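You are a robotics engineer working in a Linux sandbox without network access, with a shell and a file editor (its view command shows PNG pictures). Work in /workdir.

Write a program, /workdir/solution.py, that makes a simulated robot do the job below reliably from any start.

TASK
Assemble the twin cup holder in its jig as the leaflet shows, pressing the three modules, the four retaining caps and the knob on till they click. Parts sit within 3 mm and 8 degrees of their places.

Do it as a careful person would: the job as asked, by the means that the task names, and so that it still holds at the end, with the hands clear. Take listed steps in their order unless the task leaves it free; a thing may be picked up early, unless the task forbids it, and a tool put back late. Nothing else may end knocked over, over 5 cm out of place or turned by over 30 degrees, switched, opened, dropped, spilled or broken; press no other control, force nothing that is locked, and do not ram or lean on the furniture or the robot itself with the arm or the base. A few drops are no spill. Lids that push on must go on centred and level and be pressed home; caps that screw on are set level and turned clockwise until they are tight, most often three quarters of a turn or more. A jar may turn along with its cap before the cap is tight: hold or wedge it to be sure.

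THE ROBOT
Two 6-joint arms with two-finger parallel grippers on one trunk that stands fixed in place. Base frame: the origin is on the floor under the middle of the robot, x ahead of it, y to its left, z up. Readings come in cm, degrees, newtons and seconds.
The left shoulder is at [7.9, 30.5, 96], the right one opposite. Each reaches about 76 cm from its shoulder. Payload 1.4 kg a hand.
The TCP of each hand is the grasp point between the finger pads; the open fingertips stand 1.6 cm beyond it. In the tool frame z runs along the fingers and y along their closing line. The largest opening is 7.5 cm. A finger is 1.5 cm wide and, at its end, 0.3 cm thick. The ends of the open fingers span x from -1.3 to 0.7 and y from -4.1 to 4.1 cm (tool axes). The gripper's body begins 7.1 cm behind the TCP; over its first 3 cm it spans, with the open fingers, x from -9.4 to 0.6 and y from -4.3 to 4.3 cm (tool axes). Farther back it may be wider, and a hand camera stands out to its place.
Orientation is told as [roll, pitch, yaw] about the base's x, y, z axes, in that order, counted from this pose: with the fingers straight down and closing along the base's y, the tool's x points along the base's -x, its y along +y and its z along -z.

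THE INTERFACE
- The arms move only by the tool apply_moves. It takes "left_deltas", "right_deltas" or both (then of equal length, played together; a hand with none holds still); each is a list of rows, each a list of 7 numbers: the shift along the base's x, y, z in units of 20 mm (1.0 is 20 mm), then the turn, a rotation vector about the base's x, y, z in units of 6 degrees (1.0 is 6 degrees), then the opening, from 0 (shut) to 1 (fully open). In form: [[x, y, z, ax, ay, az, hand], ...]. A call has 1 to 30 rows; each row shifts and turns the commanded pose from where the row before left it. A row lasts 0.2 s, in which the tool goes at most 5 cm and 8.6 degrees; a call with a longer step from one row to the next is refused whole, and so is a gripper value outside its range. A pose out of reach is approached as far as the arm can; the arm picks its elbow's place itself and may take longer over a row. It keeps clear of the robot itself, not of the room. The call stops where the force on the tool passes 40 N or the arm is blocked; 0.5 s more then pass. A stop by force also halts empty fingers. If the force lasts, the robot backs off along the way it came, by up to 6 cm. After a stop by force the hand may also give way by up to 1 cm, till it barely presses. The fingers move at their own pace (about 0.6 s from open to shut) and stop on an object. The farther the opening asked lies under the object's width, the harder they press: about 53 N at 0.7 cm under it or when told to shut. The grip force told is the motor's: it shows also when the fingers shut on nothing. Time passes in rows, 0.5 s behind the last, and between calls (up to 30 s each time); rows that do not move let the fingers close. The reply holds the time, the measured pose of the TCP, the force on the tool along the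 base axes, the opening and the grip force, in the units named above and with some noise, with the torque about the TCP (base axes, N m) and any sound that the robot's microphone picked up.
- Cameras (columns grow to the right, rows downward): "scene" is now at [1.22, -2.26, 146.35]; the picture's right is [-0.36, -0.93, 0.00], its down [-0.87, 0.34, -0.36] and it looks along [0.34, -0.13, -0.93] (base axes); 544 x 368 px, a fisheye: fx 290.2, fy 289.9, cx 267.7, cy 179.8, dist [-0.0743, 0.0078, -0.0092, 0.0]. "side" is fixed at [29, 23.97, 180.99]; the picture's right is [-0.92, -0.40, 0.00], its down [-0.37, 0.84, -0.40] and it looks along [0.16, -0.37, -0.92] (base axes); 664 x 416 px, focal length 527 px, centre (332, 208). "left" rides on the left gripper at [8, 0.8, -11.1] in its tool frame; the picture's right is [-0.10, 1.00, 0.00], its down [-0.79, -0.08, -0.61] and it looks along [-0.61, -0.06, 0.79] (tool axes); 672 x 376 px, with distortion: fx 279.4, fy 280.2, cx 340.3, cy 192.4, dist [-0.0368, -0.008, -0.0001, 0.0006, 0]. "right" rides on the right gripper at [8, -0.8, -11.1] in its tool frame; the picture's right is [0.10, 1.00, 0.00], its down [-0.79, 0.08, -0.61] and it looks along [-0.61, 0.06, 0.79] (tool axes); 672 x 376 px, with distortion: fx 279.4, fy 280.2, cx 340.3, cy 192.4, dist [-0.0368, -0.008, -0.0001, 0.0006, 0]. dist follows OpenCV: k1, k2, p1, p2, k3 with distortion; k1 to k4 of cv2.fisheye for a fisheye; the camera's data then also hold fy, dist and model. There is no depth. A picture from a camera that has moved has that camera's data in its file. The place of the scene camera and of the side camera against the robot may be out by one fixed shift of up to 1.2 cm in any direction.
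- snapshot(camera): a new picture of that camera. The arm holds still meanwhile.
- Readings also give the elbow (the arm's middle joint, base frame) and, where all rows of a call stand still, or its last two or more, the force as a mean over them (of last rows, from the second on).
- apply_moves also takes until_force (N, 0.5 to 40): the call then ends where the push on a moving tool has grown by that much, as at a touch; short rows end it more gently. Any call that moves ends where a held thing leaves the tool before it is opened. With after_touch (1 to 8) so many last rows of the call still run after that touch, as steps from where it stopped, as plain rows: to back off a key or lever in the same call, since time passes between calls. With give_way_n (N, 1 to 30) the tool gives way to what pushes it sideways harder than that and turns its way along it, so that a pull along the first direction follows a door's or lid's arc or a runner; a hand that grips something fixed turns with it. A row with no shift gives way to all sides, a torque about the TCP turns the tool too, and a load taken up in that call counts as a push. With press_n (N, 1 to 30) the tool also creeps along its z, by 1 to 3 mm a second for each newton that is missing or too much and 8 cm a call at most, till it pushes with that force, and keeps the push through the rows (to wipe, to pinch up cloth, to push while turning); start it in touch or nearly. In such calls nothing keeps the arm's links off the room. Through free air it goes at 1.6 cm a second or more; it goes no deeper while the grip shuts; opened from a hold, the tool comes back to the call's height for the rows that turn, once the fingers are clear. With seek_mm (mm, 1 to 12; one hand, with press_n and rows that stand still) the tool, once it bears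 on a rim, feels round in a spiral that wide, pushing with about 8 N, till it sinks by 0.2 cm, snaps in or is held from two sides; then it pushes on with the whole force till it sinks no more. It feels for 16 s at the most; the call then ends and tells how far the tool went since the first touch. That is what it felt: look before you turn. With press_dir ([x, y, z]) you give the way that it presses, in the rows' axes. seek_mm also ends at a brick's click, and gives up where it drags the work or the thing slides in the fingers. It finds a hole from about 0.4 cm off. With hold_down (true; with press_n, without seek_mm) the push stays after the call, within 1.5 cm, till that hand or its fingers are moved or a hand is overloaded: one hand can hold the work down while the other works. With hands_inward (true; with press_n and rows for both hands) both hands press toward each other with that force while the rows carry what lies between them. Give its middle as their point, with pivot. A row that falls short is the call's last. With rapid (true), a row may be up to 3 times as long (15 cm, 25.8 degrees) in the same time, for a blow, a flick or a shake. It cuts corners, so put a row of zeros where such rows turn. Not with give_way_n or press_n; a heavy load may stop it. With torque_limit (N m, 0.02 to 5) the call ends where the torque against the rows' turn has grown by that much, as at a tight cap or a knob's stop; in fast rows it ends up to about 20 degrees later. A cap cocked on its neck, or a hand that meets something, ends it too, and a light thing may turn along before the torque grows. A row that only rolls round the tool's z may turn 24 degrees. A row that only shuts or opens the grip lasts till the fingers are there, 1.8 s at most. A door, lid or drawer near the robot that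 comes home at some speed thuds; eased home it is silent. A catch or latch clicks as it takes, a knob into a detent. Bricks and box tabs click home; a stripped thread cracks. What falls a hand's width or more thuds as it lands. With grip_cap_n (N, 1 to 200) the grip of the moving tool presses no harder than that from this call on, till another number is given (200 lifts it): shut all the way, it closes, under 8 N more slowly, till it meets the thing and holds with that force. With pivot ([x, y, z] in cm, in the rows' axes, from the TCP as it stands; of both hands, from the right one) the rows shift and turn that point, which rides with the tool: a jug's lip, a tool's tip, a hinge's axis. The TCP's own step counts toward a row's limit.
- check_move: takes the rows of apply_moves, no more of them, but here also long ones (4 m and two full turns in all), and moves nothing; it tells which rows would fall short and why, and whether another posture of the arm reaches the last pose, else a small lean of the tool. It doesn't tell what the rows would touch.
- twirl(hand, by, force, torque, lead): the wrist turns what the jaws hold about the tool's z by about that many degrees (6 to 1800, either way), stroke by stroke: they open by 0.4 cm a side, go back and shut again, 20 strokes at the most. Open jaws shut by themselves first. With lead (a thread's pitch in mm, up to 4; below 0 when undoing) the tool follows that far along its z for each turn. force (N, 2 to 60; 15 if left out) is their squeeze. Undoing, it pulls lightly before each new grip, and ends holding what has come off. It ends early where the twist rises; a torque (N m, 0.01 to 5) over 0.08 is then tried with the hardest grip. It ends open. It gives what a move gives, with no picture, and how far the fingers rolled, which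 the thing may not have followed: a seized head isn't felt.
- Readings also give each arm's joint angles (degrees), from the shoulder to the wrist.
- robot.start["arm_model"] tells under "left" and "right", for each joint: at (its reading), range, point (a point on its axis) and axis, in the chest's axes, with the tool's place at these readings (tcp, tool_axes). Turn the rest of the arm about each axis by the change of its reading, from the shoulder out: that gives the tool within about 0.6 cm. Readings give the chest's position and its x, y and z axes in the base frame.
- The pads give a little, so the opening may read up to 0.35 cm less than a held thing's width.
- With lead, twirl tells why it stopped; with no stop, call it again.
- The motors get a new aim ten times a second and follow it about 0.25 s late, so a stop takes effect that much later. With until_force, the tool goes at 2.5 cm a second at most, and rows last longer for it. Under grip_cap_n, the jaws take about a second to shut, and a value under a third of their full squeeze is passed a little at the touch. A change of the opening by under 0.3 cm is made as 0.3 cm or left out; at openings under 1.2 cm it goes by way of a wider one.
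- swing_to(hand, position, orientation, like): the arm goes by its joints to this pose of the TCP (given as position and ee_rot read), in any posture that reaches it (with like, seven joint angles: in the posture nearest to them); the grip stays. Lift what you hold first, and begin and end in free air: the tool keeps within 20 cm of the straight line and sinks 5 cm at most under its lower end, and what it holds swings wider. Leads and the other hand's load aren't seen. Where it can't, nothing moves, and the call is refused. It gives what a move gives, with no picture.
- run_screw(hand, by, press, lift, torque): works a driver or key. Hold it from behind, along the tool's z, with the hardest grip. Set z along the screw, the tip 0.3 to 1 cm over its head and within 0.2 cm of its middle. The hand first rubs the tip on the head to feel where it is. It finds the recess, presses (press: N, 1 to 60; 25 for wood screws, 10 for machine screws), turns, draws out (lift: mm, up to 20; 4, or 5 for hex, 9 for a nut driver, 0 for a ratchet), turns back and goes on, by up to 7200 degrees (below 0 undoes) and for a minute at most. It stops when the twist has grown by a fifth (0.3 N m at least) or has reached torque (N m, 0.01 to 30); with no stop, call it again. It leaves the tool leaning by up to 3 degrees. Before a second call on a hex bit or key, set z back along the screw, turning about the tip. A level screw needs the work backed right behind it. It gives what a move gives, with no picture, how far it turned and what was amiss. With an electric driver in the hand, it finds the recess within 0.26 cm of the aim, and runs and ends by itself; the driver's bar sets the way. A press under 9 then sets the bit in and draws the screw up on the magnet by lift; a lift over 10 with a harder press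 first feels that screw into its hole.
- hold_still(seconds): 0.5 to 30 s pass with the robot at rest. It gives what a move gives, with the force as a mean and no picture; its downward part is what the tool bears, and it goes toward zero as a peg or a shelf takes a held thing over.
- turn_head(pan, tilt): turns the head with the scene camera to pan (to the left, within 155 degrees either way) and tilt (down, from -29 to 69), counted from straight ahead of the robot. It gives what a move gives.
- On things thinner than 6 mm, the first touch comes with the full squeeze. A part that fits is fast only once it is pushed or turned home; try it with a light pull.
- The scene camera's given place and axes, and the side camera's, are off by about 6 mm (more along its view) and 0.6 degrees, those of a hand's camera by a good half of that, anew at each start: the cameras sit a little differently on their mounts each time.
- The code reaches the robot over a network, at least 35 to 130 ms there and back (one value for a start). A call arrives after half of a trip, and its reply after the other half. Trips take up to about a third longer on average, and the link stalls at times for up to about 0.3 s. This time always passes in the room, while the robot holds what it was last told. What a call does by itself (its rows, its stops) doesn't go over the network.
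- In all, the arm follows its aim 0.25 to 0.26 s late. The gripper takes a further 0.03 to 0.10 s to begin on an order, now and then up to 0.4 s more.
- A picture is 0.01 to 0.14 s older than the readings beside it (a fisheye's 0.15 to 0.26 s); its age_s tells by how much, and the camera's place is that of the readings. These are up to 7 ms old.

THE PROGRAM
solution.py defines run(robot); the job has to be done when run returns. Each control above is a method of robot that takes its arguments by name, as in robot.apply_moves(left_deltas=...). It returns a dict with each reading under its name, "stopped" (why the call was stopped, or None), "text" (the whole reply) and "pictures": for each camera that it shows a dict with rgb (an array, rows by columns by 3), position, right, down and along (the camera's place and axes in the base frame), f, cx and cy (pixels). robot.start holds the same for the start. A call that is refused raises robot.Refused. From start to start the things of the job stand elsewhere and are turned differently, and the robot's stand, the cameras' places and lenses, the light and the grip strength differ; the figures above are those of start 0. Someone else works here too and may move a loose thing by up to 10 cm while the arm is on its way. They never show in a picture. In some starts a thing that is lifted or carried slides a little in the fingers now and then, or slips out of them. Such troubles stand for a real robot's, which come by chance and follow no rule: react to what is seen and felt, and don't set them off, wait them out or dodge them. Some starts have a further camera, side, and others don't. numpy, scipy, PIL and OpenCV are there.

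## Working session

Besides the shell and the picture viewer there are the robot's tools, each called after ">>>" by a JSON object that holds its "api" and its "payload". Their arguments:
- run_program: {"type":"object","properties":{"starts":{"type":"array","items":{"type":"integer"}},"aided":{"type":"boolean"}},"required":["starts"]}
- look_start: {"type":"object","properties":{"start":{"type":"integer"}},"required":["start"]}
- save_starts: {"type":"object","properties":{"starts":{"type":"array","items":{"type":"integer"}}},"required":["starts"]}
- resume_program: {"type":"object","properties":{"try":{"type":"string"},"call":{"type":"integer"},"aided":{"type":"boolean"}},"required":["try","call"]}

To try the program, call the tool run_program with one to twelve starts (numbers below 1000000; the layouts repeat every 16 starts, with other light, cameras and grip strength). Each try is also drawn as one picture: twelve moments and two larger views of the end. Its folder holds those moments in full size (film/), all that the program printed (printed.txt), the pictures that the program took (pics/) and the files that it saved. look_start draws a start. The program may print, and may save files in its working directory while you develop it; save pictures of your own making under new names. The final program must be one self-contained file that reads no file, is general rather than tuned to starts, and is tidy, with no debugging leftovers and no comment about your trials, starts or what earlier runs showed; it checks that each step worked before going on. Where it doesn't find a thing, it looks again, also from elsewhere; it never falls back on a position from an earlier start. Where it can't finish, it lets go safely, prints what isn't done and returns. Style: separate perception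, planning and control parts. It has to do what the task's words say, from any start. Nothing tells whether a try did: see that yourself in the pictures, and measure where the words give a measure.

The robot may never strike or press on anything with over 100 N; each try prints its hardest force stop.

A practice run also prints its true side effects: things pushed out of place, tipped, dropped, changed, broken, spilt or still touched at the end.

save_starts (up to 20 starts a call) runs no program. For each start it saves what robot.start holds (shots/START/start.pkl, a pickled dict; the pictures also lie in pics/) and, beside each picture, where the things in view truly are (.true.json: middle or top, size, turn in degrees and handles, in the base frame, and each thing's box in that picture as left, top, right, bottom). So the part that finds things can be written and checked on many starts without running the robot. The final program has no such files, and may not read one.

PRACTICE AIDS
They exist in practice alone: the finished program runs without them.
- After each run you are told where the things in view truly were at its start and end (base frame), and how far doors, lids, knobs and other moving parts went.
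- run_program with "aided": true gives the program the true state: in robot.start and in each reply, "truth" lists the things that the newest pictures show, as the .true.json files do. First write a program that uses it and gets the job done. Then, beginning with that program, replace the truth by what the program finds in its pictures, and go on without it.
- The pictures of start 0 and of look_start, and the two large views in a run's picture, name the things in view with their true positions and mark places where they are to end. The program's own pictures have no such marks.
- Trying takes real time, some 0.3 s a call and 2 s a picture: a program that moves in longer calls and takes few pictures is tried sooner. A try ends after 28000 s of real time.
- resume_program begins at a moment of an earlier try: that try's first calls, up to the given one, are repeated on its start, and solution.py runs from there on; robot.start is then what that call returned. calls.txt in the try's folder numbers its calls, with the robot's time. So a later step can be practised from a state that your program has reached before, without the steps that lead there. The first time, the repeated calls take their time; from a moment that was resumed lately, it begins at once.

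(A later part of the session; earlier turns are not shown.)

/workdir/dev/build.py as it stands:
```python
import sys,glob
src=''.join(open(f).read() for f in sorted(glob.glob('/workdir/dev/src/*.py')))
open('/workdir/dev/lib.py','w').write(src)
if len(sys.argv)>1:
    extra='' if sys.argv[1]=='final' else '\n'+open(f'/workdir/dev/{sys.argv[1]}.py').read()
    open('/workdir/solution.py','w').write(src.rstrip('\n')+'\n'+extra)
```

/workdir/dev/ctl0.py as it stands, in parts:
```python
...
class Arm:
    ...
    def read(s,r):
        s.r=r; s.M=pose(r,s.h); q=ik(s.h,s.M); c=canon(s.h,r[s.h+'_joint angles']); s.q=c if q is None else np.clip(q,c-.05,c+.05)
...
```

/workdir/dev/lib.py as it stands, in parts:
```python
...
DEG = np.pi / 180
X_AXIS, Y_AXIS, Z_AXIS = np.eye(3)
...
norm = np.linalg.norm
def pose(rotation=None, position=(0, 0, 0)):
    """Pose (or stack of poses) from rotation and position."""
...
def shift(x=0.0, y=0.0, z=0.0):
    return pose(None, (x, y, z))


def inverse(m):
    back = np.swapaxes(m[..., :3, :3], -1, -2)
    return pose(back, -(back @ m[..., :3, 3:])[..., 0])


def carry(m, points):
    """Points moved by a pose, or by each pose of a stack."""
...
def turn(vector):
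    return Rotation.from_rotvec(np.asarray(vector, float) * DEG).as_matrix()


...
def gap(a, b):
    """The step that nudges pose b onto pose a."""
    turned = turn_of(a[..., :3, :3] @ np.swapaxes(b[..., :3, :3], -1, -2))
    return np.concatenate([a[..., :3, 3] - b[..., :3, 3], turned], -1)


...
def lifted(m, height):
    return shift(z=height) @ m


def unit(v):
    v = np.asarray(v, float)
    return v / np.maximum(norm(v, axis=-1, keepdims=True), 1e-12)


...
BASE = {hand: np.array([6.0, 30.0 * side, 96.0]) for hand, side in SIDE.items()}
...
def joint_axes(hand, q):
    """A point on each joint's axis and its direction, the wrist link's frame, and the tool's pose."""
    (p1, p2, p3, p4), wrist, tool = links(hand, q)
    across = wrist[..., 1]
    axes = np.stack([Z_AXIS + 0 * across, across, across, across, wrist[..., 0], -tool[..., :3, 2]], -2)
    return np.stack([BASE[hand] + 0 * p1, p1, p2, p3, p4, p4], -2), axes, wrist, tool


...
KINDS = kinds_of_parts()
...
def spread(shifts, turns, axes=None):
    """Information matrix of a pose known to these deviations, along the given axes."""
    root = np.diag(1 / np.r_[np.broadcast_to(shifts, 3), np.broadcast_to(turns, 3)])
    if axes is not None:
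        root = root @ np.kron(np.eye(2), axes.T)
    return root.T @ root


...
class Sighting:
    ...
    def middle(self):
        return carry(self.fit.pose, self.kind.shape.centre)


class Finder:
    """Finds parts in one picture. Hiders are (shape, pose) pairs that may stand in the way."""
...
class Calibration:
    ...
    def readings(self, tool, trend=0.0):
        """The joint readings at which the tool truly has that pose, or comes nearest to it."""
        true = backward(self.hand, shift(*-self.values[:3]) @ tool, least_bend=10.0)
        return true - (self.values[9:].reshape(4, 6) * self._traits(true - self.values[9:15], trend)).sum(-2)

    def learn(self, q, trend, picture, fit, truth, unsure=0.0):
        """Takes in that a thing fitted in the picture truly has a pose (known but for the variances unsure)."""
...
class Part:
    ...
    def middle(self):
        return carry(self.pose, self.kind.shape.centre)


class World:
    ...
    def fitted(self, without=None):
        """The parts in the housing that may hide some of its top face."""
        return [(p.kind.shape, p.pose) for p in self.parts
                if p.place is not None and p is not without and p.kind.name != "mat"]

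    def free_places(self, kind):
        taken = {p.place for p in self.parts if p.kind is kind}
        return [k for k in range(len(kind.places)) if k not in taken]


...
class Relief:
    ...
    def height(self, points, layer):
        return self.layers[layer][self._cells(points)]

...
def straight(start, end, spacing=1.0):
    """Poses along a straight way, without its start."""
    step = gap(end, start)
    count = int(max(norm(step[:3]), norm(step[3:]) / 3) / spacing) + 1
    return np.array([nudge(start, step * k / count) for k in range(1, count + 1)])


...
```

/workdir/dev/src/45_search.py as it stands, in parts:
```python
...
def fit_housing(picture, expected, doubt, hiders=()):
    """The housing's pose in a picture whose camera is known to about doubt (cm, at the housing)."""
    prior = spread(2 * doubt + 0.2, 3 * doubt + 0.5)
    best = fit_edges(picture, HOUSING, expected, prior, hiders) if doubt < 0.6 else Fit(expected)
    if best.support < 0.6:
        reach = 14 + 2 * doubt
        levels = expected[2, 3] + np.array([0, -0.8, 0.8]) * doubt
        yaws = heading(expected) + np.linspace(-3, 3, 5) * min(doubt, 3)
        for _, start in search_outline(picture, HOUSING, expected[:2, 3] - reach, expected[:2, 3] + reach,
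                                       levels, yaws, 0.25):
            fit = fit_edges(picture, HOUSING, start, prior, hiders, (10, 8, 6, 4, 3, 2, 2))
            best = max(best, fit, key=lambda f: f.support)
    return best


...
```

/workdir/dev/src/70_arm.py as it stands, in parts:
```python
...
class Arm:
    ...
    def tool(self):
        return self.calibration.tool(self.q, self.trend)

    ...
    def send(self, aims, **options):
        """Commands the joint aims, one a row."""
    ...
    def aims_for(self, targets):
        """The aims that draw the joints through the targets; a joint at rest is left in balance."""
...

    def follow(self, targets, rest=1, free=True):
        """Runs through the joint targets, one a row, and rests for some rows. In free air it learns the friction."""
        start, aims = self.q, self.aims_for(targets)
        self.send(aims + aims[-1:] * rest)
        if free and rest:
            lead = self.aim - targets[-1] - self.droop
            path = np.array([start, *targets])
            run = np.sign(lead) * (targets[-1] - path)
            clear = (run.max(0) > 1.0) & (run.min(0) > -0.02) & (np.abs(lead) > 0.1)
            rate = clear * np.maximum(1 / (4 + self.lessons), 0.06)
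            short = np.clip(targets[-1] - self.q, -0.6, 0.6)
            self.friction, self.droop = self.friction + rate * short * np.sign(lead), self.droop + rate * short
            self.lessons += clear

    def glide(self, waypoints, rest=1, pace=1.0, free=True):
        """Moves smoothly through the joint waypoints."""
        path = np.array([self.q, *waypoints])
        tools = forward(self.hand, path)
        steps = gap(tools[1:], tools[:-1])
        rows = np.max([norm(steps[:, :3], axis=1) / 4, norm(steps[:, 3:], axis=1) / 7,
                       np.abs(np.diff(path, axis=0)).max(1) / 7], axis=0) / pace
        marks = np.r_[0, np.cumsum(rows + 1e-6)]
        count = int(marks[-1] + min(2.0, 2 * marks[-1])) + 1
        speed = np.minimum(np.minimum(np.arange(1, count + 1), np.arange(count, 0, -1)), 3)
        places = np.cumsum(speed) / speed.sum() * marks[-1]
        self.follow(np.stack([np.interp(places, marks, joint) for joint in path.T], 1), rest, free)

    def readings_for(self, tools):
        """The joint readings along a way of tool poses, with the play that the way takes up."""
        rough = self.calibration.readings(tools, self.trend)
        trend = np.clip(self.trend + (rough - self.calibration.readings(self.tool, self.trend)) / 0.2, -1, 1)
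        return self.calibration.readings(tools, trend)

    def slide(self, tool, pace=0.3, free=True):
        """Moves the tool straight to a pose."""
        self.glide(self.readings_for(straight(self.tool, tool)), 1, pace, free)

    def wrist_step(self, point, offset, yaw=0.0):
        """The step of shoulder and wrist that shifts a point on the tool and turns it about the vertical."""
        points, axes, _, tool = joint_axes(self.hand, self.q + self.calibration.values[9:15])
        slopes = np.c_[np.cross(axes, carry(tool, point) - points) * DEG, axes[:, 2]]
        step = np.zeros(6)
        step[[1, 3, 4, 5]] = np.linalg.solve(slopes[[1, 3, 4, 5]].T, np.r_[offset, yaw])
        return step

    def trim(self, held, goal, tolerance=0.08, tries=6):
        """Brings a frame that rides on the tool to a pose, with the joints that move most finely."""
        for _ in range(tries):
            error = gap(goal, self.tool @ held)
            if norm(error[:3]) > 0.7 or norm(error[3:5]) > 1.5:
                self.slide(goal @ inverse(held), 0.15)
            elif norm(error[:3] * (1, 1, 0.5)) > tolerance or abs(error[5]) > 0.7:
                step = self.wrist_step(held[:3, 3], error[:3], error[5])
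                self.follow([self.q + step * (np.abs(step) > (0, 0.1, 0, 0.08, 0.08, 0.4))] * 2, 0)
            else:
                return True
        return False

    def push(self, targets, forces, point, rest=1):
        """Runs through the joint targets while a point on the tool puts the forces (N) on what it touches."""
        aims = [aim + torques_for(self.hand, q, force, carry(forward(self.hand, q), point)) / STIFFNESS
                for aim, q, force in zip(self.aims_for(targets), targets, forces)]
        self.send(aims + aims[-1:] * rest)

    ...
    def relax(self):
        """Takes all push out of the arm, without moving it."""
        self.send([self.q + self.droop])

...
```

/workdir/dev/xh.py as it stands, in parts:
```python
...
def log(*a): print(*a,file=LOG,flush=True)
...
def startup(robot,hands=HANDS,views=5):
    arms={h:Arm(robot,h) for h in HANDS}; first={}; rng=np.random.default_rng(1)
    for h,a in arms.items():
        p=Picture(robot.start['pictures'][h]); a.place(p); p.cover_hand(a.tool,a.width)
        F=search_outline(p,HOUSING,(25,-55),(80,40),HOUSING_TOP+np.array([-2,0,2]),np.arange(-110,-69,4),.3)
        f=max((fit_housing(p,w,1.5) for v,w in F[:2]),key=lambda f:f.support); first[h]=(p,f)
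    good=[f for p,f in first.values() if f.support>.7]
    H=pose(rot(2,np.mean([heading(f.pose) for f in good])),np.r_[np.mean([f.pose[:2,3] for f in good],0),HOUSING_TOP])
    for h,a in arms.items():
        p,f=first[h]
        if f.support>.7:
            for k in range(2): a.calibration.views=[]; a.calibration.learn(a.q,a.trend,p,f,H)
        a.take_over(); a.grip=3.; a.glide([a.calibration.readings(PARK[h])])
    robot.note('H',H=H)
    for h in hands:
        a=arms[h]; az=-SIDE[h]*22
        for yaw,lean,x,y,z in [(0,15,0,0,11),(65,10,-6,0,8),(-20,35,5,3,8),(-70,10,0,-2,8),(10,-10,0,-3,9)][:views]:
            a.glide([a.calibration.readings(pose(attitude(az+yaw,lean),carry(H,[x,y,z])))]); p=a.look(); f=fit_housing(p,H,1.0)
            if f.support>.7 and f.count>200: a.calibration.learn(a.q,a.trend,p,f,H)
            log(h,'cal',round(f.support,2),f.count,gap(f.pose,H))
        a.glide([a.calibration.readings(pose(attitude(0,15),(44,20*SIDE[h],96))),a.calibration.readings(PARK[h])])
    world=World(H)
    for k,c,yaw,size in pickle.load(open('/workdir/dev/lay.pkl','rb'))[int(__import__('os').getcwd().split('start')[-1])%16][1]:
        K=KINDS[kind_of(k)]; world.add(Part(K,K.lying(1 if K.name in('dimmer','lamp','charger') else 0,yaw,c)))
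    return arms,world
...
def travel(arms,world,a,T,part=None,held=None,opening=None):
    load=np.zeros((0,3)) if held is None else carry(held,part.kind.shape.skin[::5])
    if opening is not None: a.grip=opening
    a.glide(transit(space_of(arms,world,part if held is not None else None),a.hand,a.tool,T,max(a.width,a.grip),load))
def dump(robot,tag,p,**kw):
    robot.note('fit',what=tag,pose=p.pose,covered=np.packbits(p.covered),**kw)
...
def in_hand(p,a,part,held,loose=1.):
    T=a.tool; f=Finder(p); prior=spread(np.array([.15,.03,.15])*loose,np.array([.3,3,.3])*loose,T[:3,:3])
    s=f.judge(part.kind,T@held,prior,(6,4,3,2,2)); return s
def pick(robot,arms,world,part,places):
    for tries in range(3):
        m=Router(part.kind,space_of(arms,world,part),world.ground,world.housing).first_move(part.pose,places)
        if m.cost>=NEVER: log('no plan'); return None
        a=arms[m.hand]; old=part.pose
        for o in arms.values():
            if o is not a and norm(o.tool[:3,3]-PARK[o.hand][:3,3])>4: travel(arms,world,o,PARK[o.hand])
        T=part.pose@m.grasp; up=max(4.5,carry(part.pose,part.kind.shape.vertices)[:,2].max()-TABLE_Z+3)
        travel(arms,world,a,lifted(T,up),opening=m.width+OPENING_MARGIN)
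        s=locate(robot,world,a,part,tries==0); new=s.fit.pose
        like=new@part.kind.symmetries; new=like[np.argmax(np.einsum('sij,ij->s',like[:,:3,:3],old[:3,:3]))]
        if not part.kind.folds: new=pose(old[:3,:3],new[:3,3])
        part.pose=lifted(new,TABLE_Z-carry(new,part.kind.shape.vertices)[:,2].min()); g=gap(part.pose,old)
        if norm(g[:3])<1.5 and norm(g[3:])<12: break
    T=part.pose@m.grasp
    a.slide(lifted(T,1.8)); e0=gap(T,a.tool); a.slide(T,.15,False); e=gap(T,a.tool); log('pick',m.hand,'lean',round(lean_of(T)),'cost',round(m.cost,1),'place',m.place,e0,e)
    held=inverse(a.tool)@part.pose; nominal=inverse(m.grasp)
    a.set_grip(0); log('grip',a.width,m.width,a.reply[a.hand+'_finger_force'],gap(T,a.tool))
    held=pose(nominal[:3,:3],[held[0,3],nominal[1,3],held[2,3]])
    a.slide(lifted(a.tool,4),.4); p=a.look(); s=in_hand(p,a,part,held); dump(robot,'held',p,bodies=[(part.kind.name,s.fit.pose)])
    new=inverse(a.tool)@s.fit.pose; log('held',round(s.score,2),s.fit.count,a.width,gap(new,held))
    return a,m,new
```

```bash
cd /workdir/dev; python - <<'E'
p='src/70_arm.py'; s=open(p).read()
s=s.replace("def follow(self, targets, rest=1, free=True)","def follow(self, targets, rest=1, free=False)").replace("pace=1.0, free=True)","pace=1.0, free=False)").replace("pace=0.3, free=True)","pace=0.3, free=False)")
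a=s.index('    def trim('); b=s.index('    def push(')
s=s[:a]+'''    def trim(self, held, goal, tolerance=0.1, tries=8):
        """Brings a frame that rides on the tool to a pose, with the joints that move most finely."""
        extra = np.zeros(6)
        for _ in range(tries):
            error = gap(goal, self.tool @ held)
            if norm(error[:3]) > 1.0 or norm(error[3:5]) > 1.8:
                self.slide(goal @ inverse(held), 0.15)
                continue
            if norm(error[:3] * (1, 1, 0.4)) < tolerance and abs(error[5]) < 0.7:
                return True
            step = self.wrist_step(held[:3, 3], error[:3], error[5])
            step *= np.abs(step) > np.array([0, 2, 0, 1.3, 1.8, 4]) * tolerance
            start = self.q
            self.send([self.aims_for([start + step])[0] + extra * (extra * step > 0)] * 2)
            stuck = (step != 0) & (np.abs(self.q - start) < 0.05)
            extra = np.where(stuck, extra * (extra * step > 0) + 0.15 * np.sign(step), 0)
        return False

    def arc(self, tool, point, height):
        """The pose that a tool pose becomes when the shoulder alone raises a point on it by a height."""
        points, axes, _, _ = joint_axes(self.hand, self.calibration.readings(tool) + self.calibration.values[9:15])
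        centre = points[1] + self.calibration.values[:3]
        angle = height / np.cross(axes[1], carry(tool, point) - centre)[2] / DEG
        return shift(*centre) @ pose(turn(axes[1] * angle)) @ shift(*-centre) @ tool

    def lower(self, point, depth, force=0.0):
        """Lowers a point on the tool with the shoulder alone, while friction holds the other joints."""
        step = self.wrist_step(point, -depth * Z_AXIS) * np.eye(6)[1]
        shares = np.linspace(0, 1, int(abs(depth) / 0.3) + 3)[1:]
        self.push([self.q + step * share for share in shares], np.outer(shares ** 3, -force * Z_AXIS), point)

'''+s[b:]
open(p,'w').write(s)
p='src/45_search.py'; s=open(p).read()
s=s.replace('''            best = max(best, fit, key=lambda f: f.support)
''','''            if norm(gap(fit.pose, expected)[:3]) < 2 + 4 * doubt:
                best = max(best, fit, key=lambda f: f.support)
''')
open(p,'w').write(s)
s=open('xh.py').read()
s=s.replace("max(a.width,a.grip),load))","max(a.width,a.grip),load),free=True)").replace("carry(H,[x,y,z])))]); p","carry(H,[x,y,z])))],free=True); p").replace("a.slide(T,.15,False)","a.slide(T,.15)")
s=s.replace('''    T=a.tool; f=Finder(p); prior=spread(np.array([.15,.03,.15])*loose,np.array([.3,3,.3])*loose,T[:3,:3])
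''','''    T=a.tool; f=Finder(p); prior=spread(np.array([.15,.03,.15])*loose,np.array([.3,3,.3])*loose,T[:3,:3])
    ray=np.r_[unit((T@held)[:3,3]-p.pose[:3,3]),0,0,0]; prior=prior+np.outer(ray,ray)/.01**2
''')
open('xh.py','w').write(s)
E
cat > exp_pick.py <<'E'
exec(open('/workdir/dev/xh.py').read())
def run(robot):
    robot=rec.Rec(robot); arms,world=startup(robot,['right'],4); H=world.housing; D=-Z_AXIS
    K=KINDS['grip finger']; part=min((p for p in world.parts if p.kind is K),key=lambda p:abs(norm(p.middle[:2]-BASE['right'][:2])-42))
    a,m,held=pick(robot,arms,world,part,world.free_places(K)); goal=m.goal; rng=np.random.default_rng(0); held0=held
    def look(touch=False):
        p=a.look(); s=in_hand(p,a,part,held,.4); f=fit_housing(p,H,.3,[(K.shape,s.fit.pose)]+world.fitted()); T=a.tool; w=s.fit.pose
        dump(robot,'hover',p,bodies=[(K.name,w),('H',f.pose)])
        if f.support<.7: log('bad look'); return held,np.eye(4)
        if touch:
            z=(inverse(f.pose)@w)[2,3]+.03; ray=unit(w[:3,3]-p.pose[:3,3]); log('  touch z',round(z,2))
            if abs(z)<.4: w=shift(*(ray*-z/ray[2]))@w
        a.calibration.learn(a.q,a.trend,p,f,H); return inverse(T)@w,a.tool@inverse(T)@f.pose@inverse(H)
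    travel(arms,world,a,lifted(goal,K.entry+.8)@inverse(held),part,held)
    for trial in range(9):
        held,off=look(); t=a.reply['t']
        if trial%3==0:
            P=held[:3,3]; rel=lambda: gap(inverse(lifted(off@goal,K.entry))@a.tool@held,np.eye(4))
            ok=a.trim(held,a.arc(lifted(off@goal,K.entry)@inverse(held),P,.35)@held,.06); log('LEVEL',ok,round(a.reply['t']-t,1),rel())
            a.lower(P,rel()[2]+.2,1.); log('  down',rel()); held,off=look(True); log('  seen',rel(),gap(held,held0))
            a.lower(P,rel()[2]-.6,-1.); log('  up',rel())
        sy=rng.choice([-1,1]); tau=7; corner=np.array([-.65,.9*sy,0]); way=np.array([-1,sy,0.]); c=held@shift(*corner); P=c[:3,3]; t=a.reply['t']
        tilt=lambda k: pose(turn(np.cross(Z_AXIS,way)*tau*k))
        at=lambda off,z,k,back=0: off@goal@shift(*(corner-way*back+Z_AXIS*(K.entry+z)))@tilt(k)
        rel=lambda: gap(inverse(at(off,0,0))@a.tool@c,np.eye(4))
        ok=a.trim(c,a.arc(at(off,-.1,1,.22)@inverse(c),P,.55)@c); log('trial',trial,sy,'trim',ok,round(a.reply['t']-t,1),rel())
        w=(off@goal)[:3,:3]@unit(way); a.lower(P,rel()[2]+.15,1.); log('  down',rel())
        q2=a.q+a.wrist_step(P,w*.35-Z_AXIS*.1)*[0,1,0,1,1,0]; q2[1]=max(q2[1],a.q[1]+.05)
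        a.push([q2]*4,[1.5*D+1*w,1.5*D+2*w,2*D+2.5*w,3*D+2.5*w],P,0); log('  bias',rel())
        z=rel()[2]; ks=[.8,.6,.4,.2,0,0,0]; zs=[z-.03,z-.08,z-.15,z-.25,z-.4,min(z-.6,-.8),-1.05]; fs=[2.5,2.5,2,1.5,.5,0,0]
        Q=a.readings_for(np.array([at(off,z,k)@inverse(c) for z,k in zip(zs,ks)])); a.push(Q,[3*D+f*w for f in fs],P); log('  in  ',rel(),a.reply[a.hand+'_wrist_force'])
        a.relax(); held,off=look(); c=held@shift(*corner); log('  seen',rel())
        Q=a.readings_for(straight(a.tool,lifted(a.tool,.9-rel()[2]),.3)); a.push(Q,[-D*(3 if rel()[2]<-.5 else 0)]*len(Q),P); 
        if rel()[2]<0: a.push([a.q+a.wrist_step(P,Z_AXIS*1.5)]*3,[-6*D]*3,P); log('  stuck',rel())
        a.slide(lifted(off@goal,K.entry+.8)@inverse(held),.2)
    log(a.friction,a.droop)
E
python build.py exp_pick
```

```text
(no output)
```

>>> {"api": "run_program", "payload": {"starts": [0,10], "aided": true}}

```text
start 0: the program ran to its end; ended at 210 s after 159 calls; force stops 0; side effects: ch grip0 is still touched; ch housing does not stay where it was left; picture: runs/014_start0/film.png
truly, at the start (base frame, cm): blue well mat middle [41.3, 3.1, 74.4], turned 157.0 degrees; white light ring middle [59.1, 2.6, 74.4], turned 18.0 degrees; blue well mat middle [44.0, 15.5, 74.4], turned 63.0 degrees; white light ring middle [65.6, -39.3, 74.4], turned 86.0 degrees; orange grip finger middle [38.9, -21.6, 75.4], turned 28.0 degrees; orange grip finger middle [69.2, 7.1, 75.4], turned 62.0 degrees; orange grip finger middle [51.4, 11.9, 75.4], turned -92.0 degrees; orange grip finger middle [70.3, -1.2, 75.4], turned 152.0 degrees; orange grip finger middle [50.3, 7.5, 75.4], turned -14.0 degrees; orange grip finger middle [62.9, 13.5, 75.4], turned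 179.0 degrees; black trim bezel middle [67.0, -17.5, 74.4], turned -90.0 degrees; black charger module middle [55.8, -44.2, 75.0], turned 15.0 degrees; yellow lamp module middle [47.7, -41.3, 74.7], turned -141.0 degrees; green dimmer module middle [38.2, -29.1, 74.9], turned -49.0 degrees; silver dimmer knob middle [35.8, -34.9, 74.7], turned -1.0 degrees; white retaining cap middle [35.6, -39.1, 74.6], turned 57.0 degrees
truly, at the end (base frame, cm): blue well mat middle [41.3, 3.1, 74.4], turned 157.0 degrees; white light ring middle [59.1, 2.6, 74.4], turned 18.0 degrees; blue well mat middle [44.0, 15.5, 74.4], turned 63.0 degrees; white light ring middle [65.6, -39.3, 74.4], turned 86.0 degrees; orange grip finger middle [50.5, -27.4, 81.6], turned -90.0 degrees; orange grip finger middle [69.2, 7.1, 75.4], turned 62.0 degrees; orange grip finger middle [51.4, 11.9, 75.4], turned -92.0 degrees; orange grip finger middle [70.3, -1.2, 75.4], turned 152.0 degrees; orange grip finger middle [50.3, 7.5, 75.4], turned -14.0 degrees; orange grip finger middle [62.9, 13.5, 75.4], turned 179.0 degrees; black trim bezel middle [67.0, -17.5, 74.4], turned -90.0 degrees; black charger module middle [55.8, -44.2, 75.0], turned 15.0 degrees; yellow lamp module middle [47.7, -41.3, 74.7], turned -141.0 degrees; green dimmer module middle [38.2, -29.1, 74.9], turned -49.0 degrees; silver dimmer knob middle [35.8, -34.9, 74.7], turned -1.0 degrees; white retaining cap middle [35.6, -39.1, 74.6], turned 57.0 degrees

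start 10: the program ran to its end; ended at 225 s after 166 calls; force stops 0; side effects: ch grip3 is still touched; picture: runs/014_start10/film.png
truly, at the start (base frame, cm): blue well mat middle [47.5, 2.4, 74.4], turned 110.0 degrees; white light ring middle [68.3, -4.7, 74.4], turned -99.0 degrees; blue well mat middle [57.3, -2.5, 74.4], turned -90.0 degrees; white light ring middle [71.4, -43.2, 74.4], turned -94.0 degrees; orange grip finger middle [39.7, 4.2, 75.4], turned -148.0 degrees; orange grip finger middle [42.1, -6.3, 75.4], turned 132.0 degrees; orange grip finger middle [65.4, 9.3, 75.4], turned -82.0 degrees; orange grip finger middle [36.3, -1.3, 75.4], turned 26.0 degrees; orange grip finger middle [50.5, 12.4, 75.4], turned 178.0 degrees; orange grip finger middle [35.2, 11.0, 75.4], turned -127.0 degrees; black trim bezel middle [68.7, -22.8, 74.4], turned -91.0 degrees; black charger module middle [46.7, -44.4, 75.0], turned 113.0 degrees; yellow lamp module middle [62.2, -40.2, 74.7], turned -171.0 degrees; green dimmer module middle [41.7, -50.8, 74.9], turned -10.0 degrees; silver dimmer knob middle [38.0, -41.1, 74.7], turned 168.0 degrees; white retaining cap middle [60.7, -55.3, 74.6], turned 118.0 degrees
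truly, at the end (base frame, cm): blue well mat middle [47.5, 2.4, 74.4], turned 110.0 degrees; white light ring middle [68.3, -4.7, 74.4], turned -99.0 degrees; blue well mat middle [57.3, -2.5, 74.4], turned -90.0 degrees; white light ring middle [71.4, -43.2, 74.4], turned -94.0 degrees; orange grip finger middle [39.7, 4.2, 75.4], turned -148.0 degrees; orange grip finger middle [42.1, -6.3, 75.4], turned 132.0 degrees; orange grip finger middle [65.4, 9.3, 75.4], turned -82.0 degrees; orange grip finger middle [50.5, -12.7, 82.5], turned 90.0 degrees; orange grip finger middle [50.5, 12.4, 75.4], turned 178.0 degrees; orange grip finger middle [35.2, 11.0, 75.4], turned -127.0 degrees; black trim bezel middle [68.7, -22.8, 74.4], turned -91.0 degrees; black charger module middle [46.7, -44.4, 75.0], turned 113.0 degrees; yellow lamp module middle [62.2, -40.2, 74.7], turned -171.0 degrees; green dimmer module middle [41.7, -50.8, 74.9], turned -10.0 degrees; silver dimmer knob middle [38.0, -41.1, 74.7], turned 168.0 degrees; white retaining cap middle [60.7, -55.3, 74.6], turned 118.0 degrees
```

```bash
cd /workdir/runs; for s in 0 10; do grep -v -e cal -e locate -e '  up' 014_start$s/out.txt | cut -c1-110 | tr -s ' ' | sed 's/\[ /[/g' | awk '/^(trial|LEVEL|pick)/{printf "\n"} {printf "%s",$0}'; done
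```

```text
pick right lean 11 cost 0.6 place 3 [0.23 0.07 -1.65 0.11 -0.37 0.31] [0.24 0.11 0.13 0.05 -0.34 0.01grip 1.74 1.8 53.7 [0.23 0.08 0.14 -0.1 -0.3 -0.21]held 0.09 72 1.74 [-0.03 -0.01 -0.02 -0.04 -2.2 -0.07]
LEVEL False 7.8 [-0. -0.08 0.41 -0.79 1.03 -0.09] down [-0. 0.04 -0.08 -0.3 1.11 0. ] touch z 0.02 seen [0.05 0. -0.03 -0.32 1.34 -0.07] [-0.02 0.01 0.01 0.02 -1.3 -0. ]
trial 0 1 trim True 3.5 [0.23 -0.37 0.45 -7.6 -6.75 0.51] down [0.24 -0.18 -0.11 -6.96 -6.7 0.41] bias [-0.03 0.13 -0.26 -6.26 -6.22 0.22] in [-0.13 0.15 -1.27 0.09 -0.18 -0.34] [-2.4, -0.8, 5.3] seen [-0.09 0.03 -1.21 -0.05 -0.27 0.36]
trial 1 1 trim True 3.9 [0.16 -0.42 0.24 -7.65 -6.77 0.26] down [0.2 -0.29 -0.18 -7.27 -6.72 0.28] bias [-0.03 -0. -0.3 -6.6 -6.41 0.07] in [-0.13 0.13 -1.28 0.21 0.02 -0.26] [-1.2, -1.2, 6.9] seen [-0.09 0.03 -1.2 0.34 -0.12 0.18]
trial 2 1 trim True 3.8 [0.19 -0.43 0.42 -7.66 -6.82 0.27] down [0.19 -0.19 -0.22 -6.98 -6.79 0.2 ] bias [0.01 0.04 -0.31 -6.43 -6.44 0.08] in [-0.13 0.2 -1.3 0.31 0.09 -0.23] [-0.9, -1.5, 6.2] seen [-0.09 0.02 -1.19 0.29 -0.02 0.23]
LEVEL False 7.8 [-0.01 -0.15 0.3 -0.64 -0.72 0.11] down [-0.02 -0.01 -0.07 -0.25 -0.74 0.08] touch z 0.0 seen [0.19 -0.05 -0.03 -0.32 -0.5 0.4 ] [-0. 0.02 0.03 0.15 -1.54 0.05]
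trial 3 -1 trim True 4.6 [0.24 -0. 0.48 6.22 -6.91 0.33] down [0.24 0.16 -0.13 6.86 -6.85 0.3 ] bias [-0.02 -0.12 -0.66 6.48 -6.18 0.33] in [0.09 0.16 -1.18 0.37 -0.39 0.14] [0.3, -0.2, -1.6] seen [-0.08 -0.02 -1.21 0.03 -0.65 0.03]bad look
trial 4 -1 trim False 10.3 [0.11 0.05 -0.04 6.21 -5.91 0.13] down [-0. 0.21 -0.68 6.78 -5.75 0.06] bias [-0.25 -0.1 -0.85 6.17 -5.16 0.09] in [-0.09 0.03 -1.13 0.38 -0.02 -0.09] [5.8, -0.3, -0.1] seen [-0.08 -0.02 -1.2 0.25 -0.2 -0.15]
trial 5 -1 trim True 3.6 [0.18 0.06 0.43 6.19 -6.72 0.26] down [0.18 0.14 -0.15 6.77 -6.8 0.16] bias [0.01 -0.01 -0.24 6.42 -6.55 0.09] in [-0.13 0.1 -1.4 0.59 -0.27 -0.11] [3.4, -1.9, 8.5] seen [-0.07 0.02 -1.21 0.43 -0.55 0.11]bad look
LEVEL False 7.9 [0.04 -0.13 0.29 -0.07 0.09 0.18] down [-0.07 0.06 -0.34 0.6 0.27 0.14] touch z -0.35 seen [0.19 0.06 -0.03 0.64 0.15 0.34] [0.24 -0.01 -0.34 0.19 -0.96 0.05]
trial 6 -1 trim True 3.4 [0.17 0.09 0.54 6.2 -6.81 0.22] down [0.19 0.1 0.15 6.51 -6.77 0.16] bias [-0.08 -0.27 0.01 5.72 -6.27 0.12] in [0.12 0.03 -1.13 0.43 -0.74 0.1 ] [2.8, -1.1, 9.1] seen [0.19 0.06 -0.87 0.16 -0.36 0.03]bad look
trial 7 -1 trim False 10.3 [0.26 0.17 -0.15 6.06 -6.01 0.26] down [0.24 0.14 -0.29 6. -5.95 0.27] bias [0. -0.14 -0.52 5.47 -5.58 0.19] in [0.19 0.04 -0.84 0.12 -0.51 0.2 ] [1.8, -0.3, 1.5] seen [0.2 0.02 -0.86 -0.04 -0.29 0.19]bad look
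trial 8 -1 trim False 10.5 [0.25 0.04 -0.01 6.45 -5.71 0.09] down [0.2 0.14 -0.46 6.8 -5.74 0.08] bias [0.02 -0.05 -0.55 6.41 -5.41 0.02] in [0.16 0.07 -0.84 0.16 -0.33 0.09] [0.9, 0.9, 0.6] seen [0.19 0.01 -0.86 0.11 -0.17 0.21][0.4 1.61 0.92 0.87 0.64 0.8 ] [0.04 -0.22 -0.14 -0.08 -0.07 -0. ]
pick right lean 11 cost 0.6 place 1 [-0.2 -0.03 -1.87 -0.05 0.22 0.14] [-0.1 -0.13 -0.14 -0.41 0.45 0.07grip 1.71 1.8 51.7 [-0.08 -0.12 -0.1 -0.41 0.37 0.07]held 0.42 79 1.71 [-0.07 0.01 -0.04 -0.04 -1.19 -0.05]
LEVEL True 4.8 [-0.03 0.07 0.3 -0.28 0.82 -0.06] down [0.01 -0.07 -0.08 -0.7 0.7 -0.06] touch z -0.04 seen [0.02 -0.01 -0.03 -0.64 0.78 -0.13] [0.1 0.01 0. 0.01 -0.47 0. ]
trial 0 1 trim True 9.4 [0.19 -0.06 0.35 -6.21 -6.42 -0.38] down [0.21 -0.15 -0.13 -6.61 -6.66 -0.33] bias [-0.35 0.45 -0.4 -5.75 -5.55 -0.31] in [-0.1 -0.07 -1.59 -0.44 -0.52 0.37] [4.3, 3.0, 7.7] seen [-0.07 0.02 -1.37 -0.27 -0.85 0.4 ]
trial 1 1 trim False 14.5 [0.12 0.15 0.57 -6.25 -5.95 -0.26] down [0.14 0.05 -0.18 -6.76 -6.23 -0.21] bias [-0.18 0.29 -0.25 -6.24 -5.7 -0.24] in [-0.04 -0.2 -1.64 -0.4 -0.31 0.19] [-0.7, 0.3, 6.6] seen [-0.05 0.01 -1.42 -0.23 -0.58 -0.28]
trial 2 1 trim False 14.2 [0.03 0.19 0.68 -6.08 -6.08 -0.11] down [-0.12 0.56 -0.02 -5.83 -6.06 -0.11] bias [-1.29 2.09 -0.18 -2.97 -3.69 -0.12] in [-0.67 0.9 -0.3 1.83 1.26 0.49] [4.0, 3.8, 10.1] seen [-0.7 0.98 0.06 2.18 1.28 0.45]
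LEVEL True 4.0 [-0.01 0.12 0.4 -0.28 0.18 0.05] down [0.02 -0.03 -0.06 -0.8 -0.06 0.07] touch z -0.0 seen [0.07 -0.03 -0.03 -0.85 -0.08 -0.07] [0.13 0.02 0.02 0.09 -0.5 0. ]
trial 3 -1 trim True 4.4 [0.13 0.37 0.27 7.22 -6.35 -0.14] down [0.19 0.25 -0.13 6.85 -6.54 -0.08] bias [-0.2 -0.21 -0.34 5.67 -5.51 0.11] in [-0.02 -0.18 -1.41 -0.33 -0.12 0.04] [-2.4, 0.5, 5.3] seen [-0.06 -0.01 -1.42 -0.36 -0.96 -0.79]
trial 4 -1 trim True 7.0 [0.18 0.42 0.29 7.02 -6.23 -0.2 ] down [0.26 0.23 -0.21 6.44 -6.47 -0.14] bias [-0.12 -0.35 -0.51 5.1 -5.65 0.18] in [-0.01 -0.21 -1.06 -0.26 0.05 0.06] [-2.2, -1.6, -2.1] seen [-0.05 -0.02 -1.18 -0.34 -0.3 -0.39]
trial 5 -1 trim False 10.0 [0.22 0.31 0.29 6.98 -6.32 -0.27] down [0.27 0.12 -0.2 6.47 -6.61 -0.17] bias [0.01 -0.22 -0.3 5.75 -6.12 0.04] in [-0.01 -0.25 -1.47 -0.26 0.04 0.28] [-2.0, 0.4, 3.4] seen [-0.05 -0.03 -1.42 -0.2 -0.4 -0.34]
LEVEL True 5.9 [-0.05 0.1 0.4 0.13 0.2 0.14] down [0.01 -0.04 -0.02 -0.33 -0.02 0.18] touch z -0.01 seen [0.08 0. -0.03 -0.37 0.03 0. ] [0.14 0.02 0.01 0.1 -0.16 -0.03]
trial 6 -1 trim True 7.0 [0.16 0.45 0.41 7.37 -6.16 -0.4 ] down [0.22 0.36 0.04 7.04 -6.35 -0.31] bias [-0.16 -0.22 -0.3 5.71 -5.64 -0.02] in [0.01 -0.12 -1.43 -0.11 0.04 0.08] [-0.8, -0.7, 4.6] seen [-0.06 -0.03 -1.4 -0.09 -0.21 -0.18]
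trial 7 -1 trim True 5.2 [0.08 0.38 0.43 7.26 -5.8 -0.31] down [0.22 0.26 -0.12 6.79 -6.16 -0.24] bias [-0.17 -0.3 -0.35 5.54 -5.34 0.03] in [-0.02 -0.15 -1.42 -0.41 -0.06 0.23] [-2.0, 0.9, 4.4] seen [-0.05 -0.03 -1.4 -0.42 -0.45 -0.23]
trial 8 -1 trim True 4.2 [0.17 0.37 0.28 7.33 -6.03 -0.35] down [0.23 0.35 0.11 7.26 -6.16 -0.35] bias [-0.43 -0.43 -0.16 5.3 -4.38 -0.05] in [-0.29 -0.33 -0.25 -0.3 0.5 0.02] [-0.3, 1.2, 9.5] seen [-0.31 -0.31 0.03 -0.27 0.89 0.05][0.31 1.51 0.84 0.82 0.77 0.68] [-0.03 -0.35 -0.01 -0.08 -0.01 -0.05]
```

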